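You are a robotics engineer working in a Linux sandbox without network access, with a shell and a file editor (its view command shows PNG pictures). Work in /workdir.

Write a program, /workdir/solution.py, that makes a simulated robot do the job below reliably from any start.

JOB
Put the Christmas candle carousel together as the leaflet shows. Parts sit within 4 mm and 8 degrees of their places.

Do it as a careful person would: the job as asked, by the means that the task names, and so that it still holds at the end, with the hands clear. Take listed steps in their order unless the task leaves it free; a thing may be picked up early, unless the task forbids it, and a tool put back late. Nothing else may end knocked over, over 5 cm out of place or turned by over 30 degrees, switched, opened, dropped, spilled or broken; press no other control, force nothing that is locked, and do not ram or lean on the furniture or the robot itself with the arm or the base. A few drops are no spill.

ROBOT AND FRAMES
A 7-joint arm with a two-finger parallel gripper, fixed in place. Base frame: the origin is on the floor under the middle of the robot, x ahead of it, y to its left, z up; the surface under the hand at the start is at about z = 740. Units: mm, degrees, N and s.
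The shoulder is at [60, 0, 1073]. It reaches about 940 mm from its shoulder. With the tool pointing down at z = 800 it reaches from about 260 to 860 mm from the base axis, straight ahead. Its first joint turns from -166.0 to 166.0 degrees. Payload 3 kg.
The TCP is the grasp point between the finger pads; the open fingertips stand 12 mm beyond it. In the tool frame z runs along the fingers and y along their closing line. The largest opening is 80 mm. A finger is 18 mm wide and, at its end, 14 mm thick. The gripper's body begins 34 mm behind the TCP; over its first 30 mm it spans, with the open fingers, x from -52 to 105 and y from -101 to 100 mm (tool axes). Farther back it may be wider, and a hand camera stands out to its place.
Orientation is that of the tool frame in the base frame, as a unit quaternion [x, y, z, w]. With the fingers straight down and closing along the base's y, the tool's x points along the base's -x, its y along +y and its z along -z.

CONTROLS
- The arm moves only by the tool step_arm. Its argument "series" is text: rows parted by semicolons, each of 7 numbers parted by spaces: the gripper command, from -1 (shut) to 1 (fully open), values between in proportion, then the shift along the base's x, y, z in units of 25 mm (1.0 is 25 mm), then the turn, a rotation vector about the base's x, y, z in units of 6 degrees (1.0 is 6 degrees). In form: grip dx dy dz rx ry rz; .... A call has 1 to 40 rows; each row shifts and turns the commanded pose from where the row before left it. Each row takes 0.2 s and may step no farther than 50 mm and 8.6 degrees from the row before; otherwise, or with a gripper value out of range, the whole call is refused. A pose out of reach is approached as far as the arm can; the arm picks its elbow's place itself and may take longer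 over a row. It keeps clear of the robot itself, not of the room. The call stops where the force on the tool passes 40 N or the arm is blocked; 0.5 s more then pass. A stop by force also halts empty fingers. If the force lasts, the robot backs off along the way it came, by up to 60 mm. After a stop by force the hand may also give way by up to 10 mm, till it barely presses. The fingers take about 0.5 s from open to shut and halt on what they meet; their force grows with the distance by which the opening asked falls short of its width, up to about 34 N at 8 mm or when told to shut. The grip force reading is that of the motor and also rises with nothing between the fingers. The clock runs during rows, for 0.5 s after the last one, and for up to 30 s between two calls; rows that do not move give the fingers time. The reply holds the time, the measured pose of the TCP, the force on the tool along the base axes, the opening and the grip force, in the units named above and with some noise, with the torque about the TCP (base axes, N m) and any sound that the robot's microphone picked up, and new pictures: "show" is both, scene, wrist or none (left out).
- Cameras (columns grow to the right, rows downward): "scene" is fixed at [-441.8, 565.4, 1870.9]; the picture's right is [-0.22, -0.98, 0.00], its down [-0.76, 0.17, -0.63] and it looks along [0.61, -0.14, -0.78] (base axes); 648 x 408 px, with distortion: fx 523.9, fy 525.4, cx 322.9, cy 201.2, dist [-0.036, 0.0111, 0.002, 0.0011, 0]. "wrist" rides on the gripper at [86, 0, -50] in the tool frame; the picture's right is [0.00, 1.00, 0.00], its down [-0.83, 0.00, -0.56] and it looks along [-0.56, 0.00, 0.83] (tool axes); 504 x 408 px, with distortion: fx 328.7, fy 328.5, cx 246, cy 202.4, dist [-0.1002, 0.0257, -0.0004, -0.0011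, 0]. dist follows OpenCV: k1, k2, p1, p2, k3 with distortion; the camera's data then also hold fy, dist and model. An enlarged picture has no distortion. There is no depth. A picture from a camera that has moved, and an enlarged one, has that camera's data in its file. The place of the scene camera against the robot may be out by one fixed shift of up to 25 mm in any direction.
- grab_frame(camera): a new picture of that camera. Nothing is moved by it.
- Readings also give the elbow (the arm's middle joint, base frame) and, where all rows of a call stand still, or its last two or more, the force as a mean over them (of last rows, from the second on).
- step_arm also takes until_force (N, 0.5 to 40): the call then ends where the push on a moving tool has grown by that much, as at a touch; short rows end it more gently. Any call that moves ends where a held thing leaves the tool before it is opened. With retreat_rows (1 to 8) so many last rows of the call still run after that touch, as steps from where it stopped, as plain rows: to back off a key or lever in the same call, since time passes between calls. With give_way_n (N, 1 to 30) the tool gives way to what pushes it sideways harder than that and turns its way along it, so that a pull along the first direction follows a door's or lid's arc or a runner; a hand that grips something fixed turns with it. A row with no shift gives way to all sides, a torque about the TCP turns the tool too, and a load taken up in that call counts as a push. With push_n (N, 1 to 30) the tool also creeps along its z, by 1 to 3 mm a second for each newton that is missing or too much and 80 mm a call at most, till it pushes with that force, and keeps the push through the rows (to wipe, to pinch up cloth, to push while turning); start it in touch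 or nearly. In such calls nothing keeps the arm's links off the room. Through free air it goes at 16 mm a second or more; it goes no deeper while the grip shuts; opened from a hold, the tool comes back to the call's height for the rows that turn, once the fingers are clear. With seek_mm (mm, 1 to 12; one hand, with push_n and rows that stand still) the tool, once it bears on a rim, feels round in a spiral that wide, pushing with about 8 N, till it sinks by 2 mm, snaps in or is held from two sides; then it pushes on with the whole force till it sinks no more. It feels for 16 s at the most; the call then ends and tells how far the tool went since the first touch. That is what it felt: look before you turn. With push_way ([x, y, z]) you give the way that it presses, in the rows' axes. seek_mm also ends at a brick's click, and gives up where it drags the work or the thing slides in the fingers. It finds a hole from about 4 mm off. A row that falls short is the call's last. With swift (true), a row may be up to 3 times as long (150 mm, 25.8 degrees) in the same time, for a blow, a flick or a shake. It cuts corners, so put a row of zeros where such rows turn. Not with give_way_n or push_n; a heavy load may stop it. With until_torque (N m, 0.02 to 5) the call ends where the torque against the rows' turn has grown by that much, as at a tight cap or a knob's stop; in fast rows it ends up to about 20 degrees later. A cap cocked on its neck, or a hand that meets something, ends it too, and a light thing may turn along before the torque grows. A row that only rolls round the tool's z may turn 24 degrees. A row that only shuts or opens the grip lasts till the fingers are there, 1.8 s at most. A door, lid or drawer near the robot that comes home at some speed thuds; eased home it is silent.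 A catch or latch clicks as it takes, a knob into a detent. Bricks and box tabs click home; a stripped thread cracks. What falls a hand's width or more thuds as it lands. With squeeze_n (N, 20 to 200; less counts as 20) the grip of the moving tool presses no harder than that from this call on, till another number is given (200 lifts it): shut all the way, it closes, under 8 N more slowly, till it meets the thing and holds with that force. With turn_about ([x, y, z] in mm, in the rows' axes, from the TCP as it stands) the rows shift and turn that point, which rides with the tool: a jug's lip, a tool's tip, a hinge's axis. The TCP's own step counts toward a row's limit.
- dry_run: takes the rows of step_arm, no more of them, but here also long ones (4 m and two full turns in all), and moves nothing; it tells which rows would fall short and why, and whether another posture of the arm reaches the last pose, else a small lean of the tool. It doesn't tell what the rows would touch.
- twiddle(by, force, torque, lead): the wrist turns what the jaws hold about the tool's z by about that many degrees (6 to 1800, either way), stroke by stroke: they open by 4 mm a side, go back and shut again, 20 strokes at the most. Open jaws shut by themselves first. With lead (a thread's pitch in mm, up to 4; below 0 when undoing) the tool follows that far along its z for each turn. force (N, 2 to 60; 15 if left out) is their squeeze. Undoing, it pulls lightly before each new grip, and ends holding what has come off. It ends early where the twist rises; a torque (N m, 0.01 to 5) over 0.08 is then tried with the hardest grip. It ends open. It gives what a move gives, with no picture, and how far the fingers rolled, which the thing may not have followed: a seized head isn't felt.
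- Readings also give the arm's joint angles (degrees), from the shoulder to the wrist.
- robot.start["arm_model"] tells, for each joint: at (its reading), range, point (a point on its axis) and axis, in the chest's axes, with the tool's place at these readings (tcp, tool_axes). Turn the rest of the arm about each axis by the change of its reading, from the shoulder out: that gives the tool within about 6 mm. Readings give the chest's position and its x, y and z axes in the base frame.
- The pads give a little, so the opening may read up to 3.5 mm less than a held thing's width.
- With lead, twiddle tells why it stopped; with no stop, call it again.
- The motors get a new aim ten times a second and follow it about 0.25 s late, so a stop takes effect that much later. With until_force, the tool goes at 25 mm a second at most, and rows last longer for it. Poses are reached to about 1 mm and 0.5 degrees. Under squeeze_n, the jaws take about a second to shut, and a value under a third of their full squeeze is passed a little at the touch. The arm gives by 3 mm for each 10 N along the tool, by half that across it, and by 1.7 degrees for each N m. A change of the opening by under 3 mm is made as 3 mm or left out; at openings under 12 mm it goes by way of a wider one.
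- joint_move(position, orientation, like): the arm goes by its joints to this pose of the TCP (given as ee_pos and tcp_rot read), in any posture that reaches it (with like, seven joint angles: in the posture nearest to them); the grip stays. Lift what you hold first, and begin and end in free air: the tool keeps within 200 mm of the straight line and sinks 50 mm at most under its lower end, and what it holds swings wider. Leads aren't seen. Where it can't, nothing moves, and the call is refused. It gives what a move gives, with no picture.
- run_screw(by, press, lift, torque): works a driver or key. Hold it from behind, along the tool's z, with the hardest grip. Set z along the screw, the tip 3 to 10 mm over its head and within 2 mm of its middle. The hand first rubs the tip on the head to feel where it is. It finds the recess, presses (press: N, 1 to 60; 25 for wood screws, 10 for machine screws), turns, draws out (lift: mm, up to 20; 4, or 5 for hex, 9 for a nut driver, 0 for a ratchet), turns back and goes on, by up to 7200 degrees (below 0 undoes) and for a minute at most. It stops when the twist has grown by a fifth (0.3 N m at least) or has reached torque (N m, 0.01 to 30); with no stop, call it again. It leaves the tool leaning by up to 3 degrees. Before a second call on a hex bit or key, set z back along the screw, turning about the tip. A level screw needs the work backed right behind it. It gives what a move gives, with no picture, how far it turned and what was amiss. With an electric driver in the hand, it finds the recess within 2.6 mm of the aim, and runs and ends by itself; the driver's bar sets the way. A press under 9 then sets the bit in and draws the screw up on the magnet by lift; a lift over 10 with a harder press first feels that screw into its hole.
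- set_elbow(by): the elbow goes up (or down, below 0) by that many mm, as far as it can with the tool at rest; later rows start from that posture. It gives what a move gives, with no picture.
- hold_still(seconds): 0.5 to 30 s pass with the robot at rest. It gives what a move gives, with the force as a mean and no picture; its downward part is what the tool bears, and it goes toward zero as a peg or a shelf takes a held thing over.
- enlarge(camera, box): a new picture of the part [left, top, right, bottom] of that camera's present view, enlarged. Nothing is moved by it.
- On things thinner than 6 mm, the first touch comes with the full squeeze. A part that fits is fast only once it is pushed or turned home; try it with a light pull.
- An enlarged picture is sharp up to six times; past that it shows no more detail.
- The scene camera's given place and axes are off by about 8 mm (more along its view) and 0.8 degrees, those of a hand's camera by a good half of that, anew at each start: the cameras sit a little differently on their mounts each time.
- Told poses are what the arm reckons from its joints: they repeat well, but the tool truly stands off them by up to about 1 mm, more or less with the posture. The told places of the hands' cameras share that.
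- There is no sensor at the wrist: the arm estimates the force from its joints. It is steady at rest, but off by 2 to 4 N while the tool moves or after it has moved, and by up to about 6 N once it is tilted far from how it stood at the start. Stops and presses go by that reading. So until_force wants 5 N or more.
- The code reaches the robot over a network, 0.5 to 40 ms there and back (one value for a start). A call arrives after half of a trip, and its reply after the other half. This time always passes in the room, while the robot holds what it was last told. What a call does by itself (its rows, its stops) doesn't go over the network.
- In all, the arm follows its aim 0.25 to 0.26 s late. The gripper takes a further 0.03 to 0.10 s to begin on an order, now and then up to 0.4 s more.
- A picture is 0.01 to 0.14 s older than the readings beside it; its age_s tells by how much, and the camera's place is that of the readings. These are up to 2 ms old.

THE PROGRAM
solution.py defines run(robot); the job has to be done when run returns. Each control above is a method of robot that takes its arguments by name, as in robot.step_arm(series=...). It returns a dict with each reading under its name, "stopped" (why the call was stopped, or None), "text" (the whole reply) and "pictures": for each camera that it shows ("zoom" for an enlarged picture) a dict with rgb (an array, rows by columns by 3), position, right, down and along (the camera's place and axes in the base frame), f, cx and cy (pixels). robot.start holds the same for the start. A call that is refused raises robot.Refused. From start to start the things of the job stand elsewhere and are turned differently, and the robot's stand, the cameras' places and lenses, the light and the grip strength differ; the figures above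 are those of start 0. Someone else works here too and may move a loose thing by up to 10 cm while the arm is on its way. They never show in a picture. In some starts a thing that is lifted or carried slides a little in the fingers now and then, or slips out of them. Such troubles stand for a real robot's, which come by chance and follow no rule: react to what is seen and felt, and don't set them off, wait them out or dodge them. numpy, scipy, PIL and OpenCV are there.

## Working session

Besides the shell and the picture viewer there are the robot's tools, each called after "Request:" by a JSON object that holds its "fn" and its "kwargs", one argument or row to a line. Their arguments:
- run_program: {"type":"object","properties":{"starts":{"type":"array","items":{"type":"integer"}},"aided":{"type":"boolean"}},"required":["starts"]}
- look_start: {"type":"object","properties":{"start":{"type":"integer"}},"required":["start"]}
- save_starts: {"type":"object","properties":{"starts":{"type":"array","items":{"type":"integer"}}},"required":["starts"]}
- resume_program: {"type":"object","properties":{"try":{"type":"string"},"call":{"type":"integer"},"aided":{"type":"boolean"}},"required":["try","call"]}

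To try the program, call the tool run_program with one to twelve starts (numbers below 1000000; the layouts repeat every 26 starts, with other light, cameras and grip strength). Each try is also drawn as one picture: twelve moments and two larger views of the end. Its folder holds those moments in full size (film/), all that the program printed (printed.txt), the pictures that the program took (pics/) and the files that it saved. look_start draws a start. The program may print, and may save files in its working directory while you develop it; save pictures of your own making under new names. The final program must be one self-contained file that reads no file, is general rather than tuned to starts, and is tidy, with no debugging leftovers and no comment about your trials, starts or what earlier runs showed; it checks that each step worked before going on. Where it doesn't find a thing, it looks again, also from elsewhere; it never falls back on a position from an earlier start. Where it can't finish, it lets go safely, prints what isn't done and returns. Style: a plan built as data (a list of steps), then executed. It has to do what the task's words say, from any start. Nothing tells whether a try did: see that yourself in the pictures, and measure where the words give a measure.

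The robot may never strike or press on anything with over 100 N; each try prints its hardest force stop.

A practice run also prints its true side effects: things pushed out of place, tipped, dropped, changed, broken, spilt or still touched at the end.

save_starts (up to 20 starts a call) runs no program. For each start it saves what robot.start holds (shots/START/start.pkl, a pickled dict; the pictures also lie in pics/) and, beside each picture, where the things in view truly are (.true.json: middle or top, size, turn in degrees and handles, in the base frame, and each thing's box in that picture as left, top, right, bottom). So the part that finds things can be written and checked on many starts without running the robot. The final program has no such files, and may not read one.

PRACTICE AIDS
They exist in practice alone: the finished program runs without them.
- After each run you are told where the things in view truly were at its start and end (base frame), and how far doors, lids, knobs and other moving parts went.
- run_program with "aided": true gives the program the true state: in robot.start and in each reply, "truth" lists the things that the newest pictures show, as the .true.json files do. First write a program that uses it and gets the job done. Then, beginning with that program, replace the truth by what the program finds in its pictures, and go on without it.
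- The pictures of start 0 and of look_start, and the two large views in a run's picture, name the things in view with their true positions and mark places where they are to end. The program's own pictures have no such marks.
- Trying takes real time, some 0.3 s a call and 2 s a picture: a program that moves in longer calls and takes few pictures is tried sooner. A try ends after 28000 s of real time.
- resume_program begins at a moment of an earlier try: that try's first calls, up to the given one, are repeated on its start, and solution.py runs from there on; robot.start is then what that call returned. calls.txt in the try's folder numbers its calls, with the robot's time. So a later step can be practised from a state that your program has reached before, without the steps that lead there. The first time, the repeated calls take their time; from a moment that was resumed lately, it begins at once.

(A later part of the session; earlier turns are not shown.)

```bash
cd /workdir; cat dev/p6_job.py
```

```text
# ---------------------------------------------------------------- the job

# Views of the table: degrees off its middle, distance from the shoulder, slant and distance of the camera.
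SURVEY = [(side, 480, 8, 440) for side in (45, 15, -15, -45)] + [(side, 760, 24, 460) for side in (-36, -12, 12, 36)]
SECOND_SURVEY = [(side, radius, 35, 420) for radius, sides in ((560, range(-54, 55, 27)), (800, range(45, -46, -18)))
                 for side in sides]
# Views of one place: heading, slant and distance of the camera.
ROUND_BASE = [(0, 34, 330), (-100, 34, 330), (-100, 10, 260), (0, 10, 260), (150, 10, 260), (150, 34, 330)]
ROUND_POINT = [(-110, 28, 380), (0, 10, 380), (110, 28, 380)]
# Offsets with which a part is tried in its seat; the first axis is the one along which the camera judges worst.
NUDGES = [(0, 0), (1.4, 0), (-1.4, 0), (2.8, 0), (-2.8, 0), (0, 1.4), (0, -1.4),
          (2, 1.4), (2, -1.4), (-2, 1.4), (-2, -1.4), (4.2, 0), (-4.2, 0)]
# Shares of a thing's edges that must be found for it to count as seen, and as seen well.
SEEN, GOOD = .4, .6


class Job:
    """Carries out the steps, looking before and after each move."""

    def __init__(self, robot):
        self.arm, self.world = Arm(robot), World()
        self.planner = Planner(self.arm, self.world)
        self.load = self.grip = self.held = None
        self.examined = []
        wrist = View(robot.start['pictures']['wrist'], self.arm.pose, self.arm.opening)
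        self.camera = inverse(wrist.tool) @ wrist.pose
        self.heading = self.table_heading(View(robot.start['pictures']['scene'], self.arm.pose, self.arm.opening))

    def table_heading(self, scene):
        scene.sort_colours(table_tint([scene]))
        _, labels, sizes, _ = cv2.connectedComponentsWithStats(np.uint8(scene.colours['table']))
        top = scene.ground()[labels == 1 + sizes[1:, cv2.CC_STAT_AREA].argmax()]
        return bearing(cv2.minAreaRect(np.float32(top))[0] - self.arm.shoulder[:2])

    def lost(self, thing, text):
        """Forgets where a thing is, and gives the trouble to raise."""
        self.world.forget(thing)
        return Trouble(f'the {thing.kind.name} {text}', thing.middle[:2])

    # ---- moving

    def check_load(self):
        if self.load and self.arm.now['stopped']:
            self.arm.wait(1)
        if self.load and self.arm.opening < min(self.grip.width / 2, 3):
            thing, self.load = self.load, None
            raise self.lost(thing, 'slipped out of the fingers')

    def carried(self):
        """Points of the load in the tool's frame."""
        return apply(self.load.local, self.load.shape.cloud[::3]) if self.load else np.zeros((1, 3))

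    def line(self, tool, speed=150., **options):
        free = self.arm.line(tool, speed, **options)
        self.check_load()
        return free

    def raised(self, tool, joints, lift):
        """A reachable pose that much higher, drawn toward the shoulder or turned if need be, with its joint angles."""
        inward = unit((self.arm.shoulder - tool[:3, 3]) * (1, 1, 0))
        poses = [shift(*lift * (Z + share * inward)) @ tool @ turn(Z, angle)
                 for angle in (0, 10, -10) for share in (0, .2, .4, .7)]
        joints, reached = self.arm.solve(poses, joints, margin=2)
        return (poses[reached.argmax()], joints[reached.argmax()]) if reached.any() else (None, None)

    def travel(self, tool):
        """Goes to a pose on the lowest way that clears everything."""
        arm, room, load = self.arm, self.planner.room(self.load), self.carried()
        ends = [(arm.aim, arm.joints), (tool, arm.solve([tool], margin=3)[0][0])]
        lowest = [min(heights(pose, hand(arm.opening)).min(), apply(pose, load)[:, 2].min() - TABLE)
                  for pose, _ in ends]
        for level in range(70, 400, 40):
            (first, start), (last, end) = (self.raised(*end, max(0, level - low)) for end, low in zip(ends, lowest))
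            if first is not None and last is not None and room.passable(between(start, end, 3), arm.opening, load):
                break
        else:
            raise Trouble('there is no clear way')
        arrived = distance(first, arm.aim) < 1 or self.line(first)
        for joints in np.linspace(start, end, int(np.abs(end - start)[:6].max() / 50) + 2)[1:]:
            arrived = arrived and arm.swing(joints)
            self.check_load()
        if not arrived or distance(tool, arm.aim) > 1 and not self.line(tool):
            raise Trouble('the arm was stopped on its way')

    # ---- looking

    def look(self):
        """Takes a picture, and sees in it how the load lies in the hand."""
        view = View(self.arm.picture(), self.arm.pose, self.arm.opening)
        view.pose = view.pose @ self.world.mount
        self.check_load()
        if self.load:
            self.sight_load(view)
            view.near.append((self.load.shape, self.load.pose))
        return view if self.world.tint is None else self.world.take_in(view)

    def look_at(self, target, heading, slant, reach):
        """Pictures of a point, from as near the given side as the arm can get: one, or none."""
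        heading += bearing(target - self.arm.shoulder)
        tools = [shift(*target) @ turn(Z, heading + aside) @ turn(Y, -slant - more)
                 @ frame((0, 0, reach + farther), np.c_[Y, X, -Z]) @ inverse(self.camera)
                 for farther in (0, 100) for more in (0, 12, 24) for aside in (0, 25, -25, 60, -60)]
        joints, reached = self.arm.solve(tools)
        room = self.planner.room(self.load)
        for tool, angles in zip(np.array(tools)[reached], joints[reached]):
            if room.passable(angles[None], 80, self.carried()):
                self.travel(tool)
                if not self.load and self.arm.jaws < 79:
                    self.arm.grip(80)
                return [self.look()]
        return []

    def look_round(self, target, ways):
        return [view for way in ways for view in self.look_at(target, *way)]

    def sweep(self, places):
        centre = on_table(*self.arm.shoulder[:2], self.heading)
        return [view for side, radius, slant, reach in places
                for view in self.look_at(apply(centre @ turn(Z, side), (radius, 0, 0)), 0, slant, reach)]

    def survey(self):
        """Finds the table and the base, calibrates the camera on the base, and then finds the rest."""
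        world = self.world
        world.things, world.mount = [], EYE
        self.line(shift(z=max(0, TABLE + 350 - self.arm.aim[2, 3])) @ self.arm.aim)
        views = self.sweep(SURVEY)
        world.map_table(views)
        for name in ('base', 'leaflet', 'turntable'):
            world.find(KINDS[name], views)
        close = [view for base in world.all('base') for view in self.look_round(base.middle, ROUND_BASE)]
        if not close or not world.calibrate(close):
            return False
        views += close
        for view in views:
            view.pose = view.pose @ world.mount
        world.things = world.all('base')
        world.map_table(views)
        if not world.find_all(views, fallen=False):
            world.find_all(views + self.sweep(SECOND_SURVEY))
        return True

    def search(self, place):
        """Looks round a place, and then all over the table, until nothing is missing."""
        views = self.look_round(np.r_[place, TABLE + 10], ROUND_POINT)
        for places in (SURVEY, SECOND_SURVEY):
            if views and self.world.update(views):
                return
            views += self.sweep(places)
        self.world.update(views)

    def first_doubt(self, place):
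        """Whether a place has not been looked over for a doubt before."""
        new = all(np.linalg.norm(place - other) > 60 for other in self.examined)
        self.examined += [place] * new
        return new

    def check_room(self, view):
        """Raises a trouble where something unknown is seen round the hand."""
        if len(self.world.strays(view)):
            self.world.touch_up(view)
        for place in self.world.strays(view):
            if self.first_doubt(place):
                raise Trouble('something has been moved', place)

    def match(self, thing, views, spread, starts, pivot, least=1):
< truncated lines 212-230 >
...view):
        starts = [shift(x, y) for x, y in ((0, 0), (5, 0), (-5, 0), (0, 5), (0, -5))]
        pivot = frame(thing.middle) @ turn(Z, bearing(thing.pose[:3, 0]))
        spread = [4, 4, .7, 0, 0, 5 * (thing.kind.fold != ROUND or lean(thing.pose) > 40)]
        if thing.shape is VANE:
            starts += [turn(axis, angle) for axis in (X, Z) for angle in (10, -10)]
            pivot[:3, 3], spread = thing.pose[:3, 3], [4, 4, .7, 2.5, 2, 5]
        support = self.sight(thing, [view], spread, starts, pivot)
        fill = self.world.fill(thing.shape, thing.pose, {view: self.world.evidence(thing.kind, view, thing)})
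        missing = fill < -.1 or support <= SEEN and (fill < .5 or self.world.doubts(thing.kind, thing.pose) < 2)
        if missing or thing.shape is VANE and support < .55 and self.first_doubt(thing.middle[:2]):
            raise self.lost(thing, 'is not where it was')
        if thing.shape in ROTORS:
            self.world.spin(thing, [view])

    def sight_load(self, view):
        """Fits the load close to where it was held, unless it has plainly slid."""
        load, tool = self.load, self.arm.pose
        down = tool[:3, :3].T @ -Z
        slides = [shift(*slide * down) for slide in range(0, 31, 5)]
        starts = slides + [inverse(load.local @ self.grip.pose)]
        starts += [slide @ turn(Y, angle) for slide in slides[:4] for angle in (12, -12, 24, -24)]
        starts += [turn(X, roll) @ turn(Y, angle) for roll in (14, -14, 28, -28) for angle in (0, 10, -10)]
        slid = self.match(load, [view], [1.5, 1, 3, 3, 4, 3], starts, tool, len(slides) + 1)
        load.local = self.held
        kept = self.match(load, [view], [.6, .5, 1.5, 1.5, 1, 2], [EYE], tool)
        note('  sight', load.kind.name, kept.pose, kept.support, kept.count)
        if slid.support > SEEN and gain(slid) > gain(kept) + .05 * kept.count:
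            load.pose = slid.pose
            note('  slid', inverse(self.held) @ load.local, slid.support, slid.count)
            self.held = load.local
        elif kept.support > SEEN:
            load.pose = kept.pose

    def sight_holder(self, holder, view):
        """Fits the thing that is to take a part, unless too little of it shows; tells whether it is still there."""
        if len(view.outline(holder.shape, holder.pose, self.world.cover(holder))[0]) < 80:
            return True
        self.world.spin(holder, [view])
        return self.sight(holder, [view], PLAY[holder.shape], [EYE], holder.pose) > SEEN

    def sight_fitted(self, thing, views):
        spread = [1.5, 1.5, 1, 2, 2, 5 * (thing.kind.fold != ROUND)]
        starts = [shift(z=height) for height in (0, 4, 8)]
        return self.sight(thing, views, spread, starts, frame(thing.pose[:3, 3])) > SEEN

    # ---- handling

    def take(self, move):
        """Picks a part up; declines if it is found too far from where the move was planned for."""
        arm, thing, grip = self.arm, move.thing, move.grip
        planned = thing.pose @ move.spin
        arm.grip(grip.opening)
        self.travel(above(planned @ grip.pose, HOVER))
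        view = self.look()
        self.sight_loose(thing, view)
        self.check_room(view)
        thing.pose = like(thing.kind, thing.pose, planned)
        turned = rotation_between(planned, thing.pose)
        if distance(planned, thing.pose) > 6 or abs(turned[2]) > 10 or np.hypot(*turned[:2]) > 6:
            return False
        tool = turn(Z, turned[2]) @ planned @ grip.pose
        tool[:2, 3] = (thing.pose @ grip.pose)[:2, 3]
        if self.line(above(tool, 40)) and (self.line(tool, 25, until_force=10) or distance(tool, arm.pose) < 2.5):
            if grip.width < 3:
                # The pads straighten a leaning blade, which would press its lower edge into the table.
                arm.grip(7, squeeze_n=grip.squeeze)
                arm.grip(3.9)
                self.line(shift(z=3) @ tool, 25)
            arm.grip(0, squeeze_n=grip.squeeze)
            note('  gripped', arm.opening, arm.pose)
            if max(grip.width - 4, 1) < arm.opening < grip.width + 5:
                thing.attach(arm)
                thing.local = as_held(thing.local, grip)
                self.load, self.grip, self.held = thing, grip, thing.local
                self.line(above(tool, 25), 50)
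                self.line(above(tool, HOVER))
                self.look()
                return True
            arm.grip(grip.opening)
        self.planner.failed.append(tool)
        self.line(above(tool, HOVER))
        raise self.lost(thing, 'could not be gripped')

    def choose(self, goals):
        """The easiest goal for the part as it really lies in the hand, or None."""
        grip = self.grip._replace(pose=inverse(self.load.local))
        costs = self.planner.goal_costs(self.planner.room(self.load), goals, grip, strict=.5)
        return goals[costs.argmin()] if (costs < np.inf).any() else None

    def let_go(self, pose):
        thing, self.load = self.load, None
        self.arm.grip(max(self.grip.width, self.arm.opening) + 7)
        thing.holder = None
        thing.pose = pose
        self.line(above(self.arm.aim, 25), 50)
        self.line(above(self.arm.aim, HOVER - 25))

    def set_down(self, goal):
        def tool(height):
            return shift(z=height) @ goal.pose @ inverse(self.load.local)

        self.travel(tool(45))
        self.check_room(self.look())
        if self.choose([goal]):
            self.line(tool(12))
            self.line(tool(0), 15, until_force=7)
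            self.let_go(goal.lands)

    def insert(self, step, goal):
        """Puts the part in the hand in its seat, and sees where it has come to rest."""
        thing, holder = self.load, goal.holder
        seat = inverse(holder.pose) @ goal.lands

        def tool(height):
            return shift(z=height) @ holder.pose @ seat @ inverse(thing.local)

        def align():
            view, planned = self.look(), holder.pose @ seat
            if not self.sight_holder(holder, view) or distance(planned, holder.pose @ seat) > 10:
                raise Trouble(f'the {holder.kind.name} is not where it was', holder.pose[:2, 3])
            return view

        def inside():
            return self.arm.pose[2, 3] - tool(step.short)[2, 3] < min(5, .27 * (step.depth - step.short))

        self.travel(tool(step.depth + 35))
        self.check_room(align())
        if not self.choose([goal._replace(pose=shift(z=step.short) @ holder.pose @ seat)]):
            return
        for nudge in NUDGES[:5 if holder.shape is BASE else None]:
            self.line(tool(step.depth + 10), 25, until_force=12)
            offset = shift(*apply(turn(Z, bearing(align().pose[:3, 1])), (*nudge, 0)))
            if self.line(offset @ tool(step.depth + 3), 25, until_force=12):
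                self.line(offset @ tool(step.short), 15, until_force=7)
                if not inside() and holder.shape is BASE:
                    note('  seek', self.arm.pose[2, 3] - tool(step.short)[2, 3])
                    self.arm.seek()
            note('  inserted', self.arm.pose[2, 3] - tool(step.short)[2, 3], np.array(nudge), np.array(self.arm.now['ft_force']), self.arm.pose)
            if inside():
                break
        else:
            self.line(tool(step.depth + 35), 60)
            self.unload()
            raise Trouble(f'the {step.part} does not go in', holder.pose[:2, 3])
        self.let_go(holder.pose @ seat)
        views = [self.look()]
        self.sight_holder(holder, views[0])
        thing.pose = holder.pose @ seat @ (DROOP if thing.shape is VANE else EYE)
        if not (self.sight_fitted(thing, views) and self.seat_of(thing, step) is not None):
            if not self.sight_fitted(thing, views + self.look_round(thing.middle, ROUND_POINT)):
                raise self.lost(thing, 'is not in its seat')
        if thing.shape in ROTORS:
            self.world.spin(thing, views)

    def seat_of(self, thing, step):
        """The empty seat in which a loose part rests, or None; a vane has yet to be pressed home."""
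        slack = 3 if thing.shape is VANE else 1
        for seat in self.world.seats(step):
            if distance(seat, thing.pose) < 12: note('  seat', distance(seat, thing.pose), lean(inverse(seat) @ thing.pose))
            if distance(seat, thing.pose) < 4 * slack and lean(inverse(seat) @ thing.pose) < 8 * slack:
                return seat
        return None

    def press(self, vane, seat):
        """Pushes a vane home with the shut fingers, since the weight of its blade can wedge it in the slot."""
        arm, (hub,) = self.arm, self.world.all('hub')
        tools = [seat @ downward(4, 0, 29.5, yaw, 0) for yaw in (0, 180)]
        costs = self.planner.room(*self.world.family(hub), vane).costs(tools, 0)
        tool = tools[np.argmin(costs + [angle_between(tool, arm.aim) / 60 for tool in tools])]
        arm.grip(0, squeeze_n=20)
        self.travel(above(tool, 40))
        self.line(above(tool, 16))
        self.line(tool, 15, until_force=10)
        short = arm.pose[2, 3] - tool[2, 3]
        note('  press', short, np.array(arm.now['ft_force']))
        self.line(above(tool, HOVER), 60)
        if short > 4:
            raise self.lost(vane, 'does not go home')

    def fix(self, thing, step, seat):
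        """Makes a part that rests in a seat a part of its holder."""
        if thing.shape is VANE and not self.load:
            self.press(thing, seat)
        yaw = bearing((inverse(seat) @ thing.pose)[:3, 0])
        thing.pose = seat @ (DROOP if thing.shape is VANE else turn(Z, yaw))
        thing.attach(self.world.all(step.holder)[0])
        print(f'Fitted: {step.part}')

    def unload(self):
        """Puts the part in the hand down, if possible where it is easy to take again."""
        planner, thing = self.planner, self.load
        goal = self.choose(planner.free_spots(thing))
        if not goal and thing.shape is VANE:
            goal = self.choose(planner.ledges(thing, [], EYE))
        goal = goal or self.choose(planner.any_spots(thing))
        if not goal:
            raise Trouble(f'there is no place for the {thing.kind.name}')
        note('unload', goal.pose)
        self.set_down(goal)

    def carry_out(self, move, step=None):
        """Takes a part and brings it to the best of the move's goals."""
        tool = move.thing.pose @ move.spin @ move.grip.pose
        note('move', move.thing.kind.name, move.grip.width, move.cost, move.thing.pose, 'tool', tool)
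        if self.take(move):
            if not self.choose(move.goals):
                self.planner.failed.append(tool)
            self.deliver(move.goals, step)

    def next_move(self, step):
        """The planner's move; where it has none, the parts may have been misjudged and are looked for anew."""
        move, loose = self.planner.next_move(step), self.world.loose(step.part)
        if move:
            return move
        for thing in loose:
            self.world.forget(thing)
        raise DeadEnd(f'no {step.part} can be taken', loose[0].middle[:2] if loose else None)

    def deliver(self, goals, step):
        goal = self.choose(goals)
        if not goal:
            self.unload()
        elif goal.holder:
            self.insert(step, goal)
        else:
            self.set_down(goal)

    # ---- steps; each of these makes one move and tells whether its aim has been reached

    def clear(self):
        """Puts aside the parts that the carousel would box in."""
        if self.load:
            self.unload()
            return False
        for thing in self.planner.boxed_in():
            for move in self.planner.moves_aside(thing):
                self.carry_out(move)
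                return False
        return True

    def advance(self, step):
        """Fills the seats of one step of the leaflet."""
        for thing in self.world.loose(step.part):
            seat = self.seat_of(thing, step)
            if seat is not None:
                self.fix(thing, step, seat)
        if self.load:
            self.deliver(self.planner.seats(step) if self.load.kind.name == step.part else [], step)
        elif self.world.seats(step):
            self.carry_out(self.next_move(step), step)
        else:
            return True
        return False

    def inspect(self):
        """Looks at the carousel from all round; forgets parts that are not seen, and frees vanes that stand high."""
        world, (base,) = self.world, self.world.all('base')
        views = self.look_round(base.middle + 70 * Z, ROUND_POINT)
        world.follow(views)
        for thing in world.family(base)[1:]:
            fit = refine(thing.shape, thing.pose, views, [2, 2, 3, 4, 4, 4], world.cover(thing), thing.pose)
            note('inspect', thing.kind.name, fit.support, fit.count, fit.pose[2, 3] - thing.pose[2, 3])
            if fit.count > 60 and fit.support < .3 and world.family(thing) == [thing]:
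                world.things.remove(thing)
            elif thing.shape is VANE and fit.support > GOOD and fit.pose[2, 3] > thing.pose[2, 3] + 2.5:
                thing.attach(None)
        return True

    def persist(self, tries, action, *arguments):
        """Repeats an action until it reaches its aim, looking round after each trouble; tells whether it did."""
        place = None
        while tries > 0:
            tries -= 1
            try:
                if place is not None and self.world.all('base'):
                    self.search(place)
                place = None
                if action(*arguments):
                    return True
            except Trouble as trouble:
                note('TROUBLE', trouble)
                print(f'Looking again: {trouble}')
                tries -= 4 * isinstance(trouble, DeadEnd)
                place = next(spot for spot in (trouble.place, place, self.arm.aim[:2, 3]) if spot is not None)
        return False

    def withdraw(self):
        """Puts down what the hand holds and lifts the hand clear."""
        if self.load:
            self.unload()
            return False
        if self.arm.aim[2, 3] < TABLE + 300:
            self.travel(on_table(*self.arm.shoulder[:2], self.heading) @ downward(450, 0, 350, 0, 0))
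        return True


def run(robot):
    """Surveys the table, works through the plan, and goes through it once more if the inspection finds a fault."""
    job = Job(robot)
    if job.persist(3, job.survey):
        job.persist(14, job.clear)
        for _ in range(2):
            if not all(job.persist(14 + 8 * len(step.seats), job.advance, step) for step in PLAN):
                break
            if job.persist(2, job.inspect) and not any(job.world.seats(step) for step in PLAN):
                break
    job.persist(5, job.withdraw)
    left = [step.part for step in PLAN if job.world.seats(step) or not job.world.all(step.holder)]
    print(f'Not done: {", ".join(left)}' if left else 'The carousel is put together.')
```

```bash
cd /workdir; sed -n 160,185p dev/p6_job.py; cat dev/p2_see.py
```

```text
            self.world.touch_up(view)
        for place in self.world.strays(view):
            if self.first_doubt(place):
                raise Trouble('something has been moved', place)

    def match(self, thing, views, spread, starts, pivot, least=1):
        """The best fit of a thing, with all that it carries, near its known pose; tries at `least` so many starts."""
        shape, cover, fits = self.world.whole(thing), self.world.cover(*self.world.rigid(thing)), []
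        for start in starts:
            pose = pivot @ start @ inverse(pivot) @ thing.pose
            fit = refine(shape, pose, views, spread, cover, pivot @ start, reaches=(12, 8, 5, 3, 2))
            fits.append(fit._replace(support=fit.support - (.02 + 6 / (fit.count + 6)) * bool(fits)))
            if fits[0].support > GOOD and len(fits) >= least:
                break
        return max(fits, key=gain)

    def sight(self, thing, *arguments):
        """Takes over the best fit if the pictures bear it out; gives its support."""
        fit = self.match(thing, *arguments)
        note('  sight', thing.kind.name, fit.pose, fit.support, fit.count)
        if fit.support > SEEN:
            thing.pose = fit.pose
        return fit.support

    def sight_loose(self, thing, view):
        starts = [shift(x, y) for x, y in ((0, 0), (5, 0), (-5, 0), (0, 5), (0, -5))]
# ---------------------------------------------------------------- pictures

def sample(image, pixels):
    return cv2.remap(image, np.float32(pixels), None, cv2.INTER_LINEAR, borderMode=cv2.BORDER_CONSTANT)


def grow(mask, by):
    return cv2.dilate(mask, cv2.getStructuringElement(cv2.MORPH_ELLIPSE, (2 * by + 1,) * 2))


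def shrink(mask, by):
    return 1 - grow(1 - mask, by)


def table_tint(views):
    """The table's hue and brightness: the coolest of the colours that fill much of the pictures."""
    hues = np.vstack([view.hues()[::6, ::6].reshape(-1, 3) for view in views])
    hues = hues[(hues[:, 1] < .13) & (hues[:, 2] > 3.6)]
    tint = np.median(hues[hues[:, 0] < np.percentile(hues[:, 0], 15)], 0)
    for _ in range(3):
        tint = np.median(hues[np.abs(hues - tint)[:, :2].max(1) < .07], 0)
    return tint


class View:
    """A picture without distortion, with the pose of its camera; `near` holds the fingers and their load."""

    def __init__(self, picture, tool, opening):
        axes = Rotation.from_matrix(np.c_[picture['right'], picture['down'], picture['along']]).as_matrix()
        self.pose, self.tool = frame(picture['position'], axes), tool
        self.near = [(FINGER, tool @ turn(Z, side) @ shift(y=opening / 2)) for side in (0, 180)]
        self.focal, self.centre = picture['f'], np.array([picture['cx'], picture['cy']])
        lens = np.array([[self.focal, 0, picture['cx']], [0, self.focal, picture['cy']], [0, 0, 1]])
        true_lens = lens.copy()
        true_lens[1, 1] = picture.get('fy', self.focal)
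        self.rgb = cv2.undistort(np.ascontiguousarray(picture['rgb']), true_lens,
                                 np.asarray(picture.get('dist', np.zeros(5)), float), None, lens)
        self.size = self.rgb.shape[:2]
        self.soft = cv2.GaussianBlur(20 * np.sqrt(self.rgb + np.float32(8)), (0, 0), .9)
        across, down = (cv2.Sobel(self.soft, -1, *way, scale=.125) for way in ((1, 0), (0, 1)))
        grain = np.dstack([(across ** 2 - down ** 2).sum(2), 2 * (across * down).sum(2)])
        self.grain = cv2.GaussianBlur(grain / ((across ** 2 + down ** 2).sum(2, keepdims=True) + 25), (0, 0), 1.2)
        self.colours, self.clear, self.over_table = {}, None, None

    def hues(self):
        """Red and blue against green, and the brightness, all as logarithms."""
        red, green, blue = cv2.split(np.log(cv2.GaussianBlur(np.float32(self.rgb), (0, 0), .8) + 6))
        return np.dstack([red - green, blue - green, green])

    def sort_colours(self, tint):
        red, blue, light = cv2.split(self.hues() - np.float32(tint))
        wood = (red > .13) & (red < .85) & (blue < -.12)
        self.colours = {'table': (np.abs(red) < .1) & (np.abs(blue) < .1),
                        'green': (red < -.08) & (blue < -.15),
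                        'red': (red > .8) | (red > .45) & (blue > -.12),
                        'pale': wood & (red - light / 4 < .7),
                        'dark': wood & (red - light / 4 > .55),
                        'grey': (red > .1) & (red < .45) & (blue > -.13),
                        'brown': (red > .45) & (red < .8),
                        'warm': red > .25}
        self.clear = grow(sum(self.mask(*body) for body in self.near), 5) == 0

    @property
    def eye(self):
        return self.pose[:3, 3]

    def pixels(self, points):
        """Projects points that are given in the camera's frame."""
        return points[..., :2] / np.maximum(points[..., 2:], 1) * self.focal + self.centre

    def project(self, points):
        return self.pixels(apply(inverse(self.pose), points))

    def ground(self):
        """Where the ray of each pixel meets the level of the table."""
        pixels = np.dstack(np.meshgrid(*map(np.arange, self.size[::-1])))
        rays = np.dstack([(pixels - self.centre) / self.focal, np.ones(self.size)]) @ self.pose[:3, :3].T
        return (self.eye + rays * (TABLE - self.eye[2]) / np.minimum(rays[..., 2:], -1e-3))[..., :2]

    def holds(self, pixels, margin=3):
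        return ((pixels > margin) & (pixels < np.array(self.size[::-1]) - 1 - margin)).all(-1)

    def mask(self, shape, pose):
        return shape.paint(self.size, lambda points: self.project(apply(pose, points)))

    def shows_table(self, shape, pose):
        """Whether the bare table is seen where the shape should hide it."""
        mask = self.mask(shape, pose) & self.clear
        bare = mask & self.colours['table']
        return mask.sum() > 50 and (bare.sum() > .4 * mask.sum() or shrink(bare, 3).any())

    def outline(self, shape, pose, cover):
        """Points and directions, in the shape's frame, of its edges that nothing covers."""
        eye = apply(inverse(pose), self.eye)
        points, runs = shape.contour(eye, 3 * np.linalg.norm(eye - shape.middle) / self.focal)
        seen = self.holds(self.project(apply(pose, points)))
        points, runs = points[seen], runs[seen]
        seen = ~shape.hides(points, eye)
        for other, where in [*cover, *self.near]:
            seen &= ~other.hides(apply(inverse(where) @ pose, points), apply(inverse(where), self.eye))
        return points[seen], runs[seen]

    def edges_near(self, pixels, normals, reach):
        """Offsets along the normals to the likeliest edges, and the strengths of those."""
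        steps = np.arange(-reach - 1.5, reach + 1.6, .5)
        line = pixels[:, None] + steps[:, None] * normals[:, None]
        aside = normals[:, None, ::-1] * (-1.5, 1.5)
        profile = sum(cv2.remap(self.soft, np.float32(line + k * aside), None, cv2.INTER_CUBIC,
                                borderMode=cv2.BORDER_REPLICATE) for k in (-1, 0, 1)) / 3
        slope = np.linalg.norm(profile[:, 2:] - profile[:, :-2], axis=2)
        before, here, after, steps = slope[:, :-2], slope[:, 1:-1], slope[:, 2:], steps[2:-2]
        merit = ((here >= before) & (here > after)) * here / (here + 2 * reach + 4) * np.exp(-(steps / reach) ** 2)
        best = np.arange(len(pixels)), merit.argmax(1)
        bend = np.minimum(before[best] - 2 * here[best] + after[best], -1e-6)
        found = merit[best] > 0
        return found * (steps[best[1]] + .25 * (before[best] - after[best]) / bend), found * here[best]


Fit = namedtuple('Fit', 'pose support count mount moved')


def gain(fit):
    """How many more edges a fit has found than chance would give; hiding its edges does a pose no good."""
    return (fit.support - .3) * fit.count


def normals_of(view, placed, points, runs):
    pixels = view.pixels(apply(placed, points))
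    return pixels, unit(view.pixels(apply(placed, points + .1 * runs)) - pixels)[:, ::-1] * (-1, 1)


def glance(shape, pose, views):
    """A quick measure of how well the pictures' grain follows the shape's edges."""
    marks = [np.zeros(10)]
    for view in views:
        placed = inverse(view.pose) @ pose
        eye = inverse(placed)[:3, 3]
        pixels, normals = normals_of(view, placed, *shape.contour(eye, 3 * np.linalg.norm(eye) / view.focal))
        seen = view.holds(pixels)
        if seen.any():
            (a, b), (x, y) = sample(view.grain, pixels[None, seen])[0].T, normals[seen].T
            marks.append(a * (x * x - y * y) + b * 2 * x * y)
    return np.concatenate(marks).mean()


def refine(shape, pose, views, spread, cover=(), pivot=None, start=None, reaches=(6, 4, 3, 2)):
    """Fits a shape's edges to pictures.

    `spread` is how far the pose may be off along and about the axes of `pivot`; six further numbers
    tell the same of the camera on its mount. `support` is the share of the edges that were found.
    """
    pivot = shift(*apply(pose, shape.middle)) if pivot is None else pivot
    spread = np.r_[spread, np.zeros(12 - len(spread))]
    free, rest = np.flatnonzero(spread), inverse(pivot) @ pose
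    moved = np.zeros(12) if start is None else start.copy()
    for reach in reaches:
        rows, offsets, weights = [np.zeros((0, len(free)))], [[]], [[]]
        for view in views:
            def placed(x):
                return inverse(view.pose @ twist(x[6:])) @ pivot @ twist(x[:6]) @ rest
            points, runs = view.outline(shape, view.pose @ placed(moved), cover)
            if len(points):
                pixels, normals = normals_of(view, placed(moved), points, runs)
                offset, strength = view.edges_near(pixels, normals, reach)
                rows.append(np.transpose([
                    ((view.pixels(apply(placed(moved + .01 * np.eye(12)[i]), points)) - pixels) * normals).sum(1) / .01
                    for i in free]))
                offsets.append(offset)
                weights.append(strength ** 2 / (strength ** 2 + 16))
        rows, offsets, weights = np.vstack(rows), np.concatenate(offsets), np.concatenate(weights)
        step = np.zeros(len(free))
        for scale in (reach, reach / 2, reach / 3, reach / 3):
            trust = weights / (1 + ((offsets - rows @ step) / scale) ** 2) ** 2 / scale ** 2 / 3
            step = np.linalg.solve(rows.T * trust @ rows + np.diag(spread[free] ** -2.),
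                                   rows.T * trust @ offsets - moved[free] / spread[free] ** 2)
        moved[free] += step
    support = (weights * np.exp(-(offsets - rows @ step) ** 2 / 1.5)).sum() / (len(weights) + 2)
    return Fit(pivot @ twist(moved[:6]) @ rest, support, len(weights), twist(moved[6:]), moved)
```

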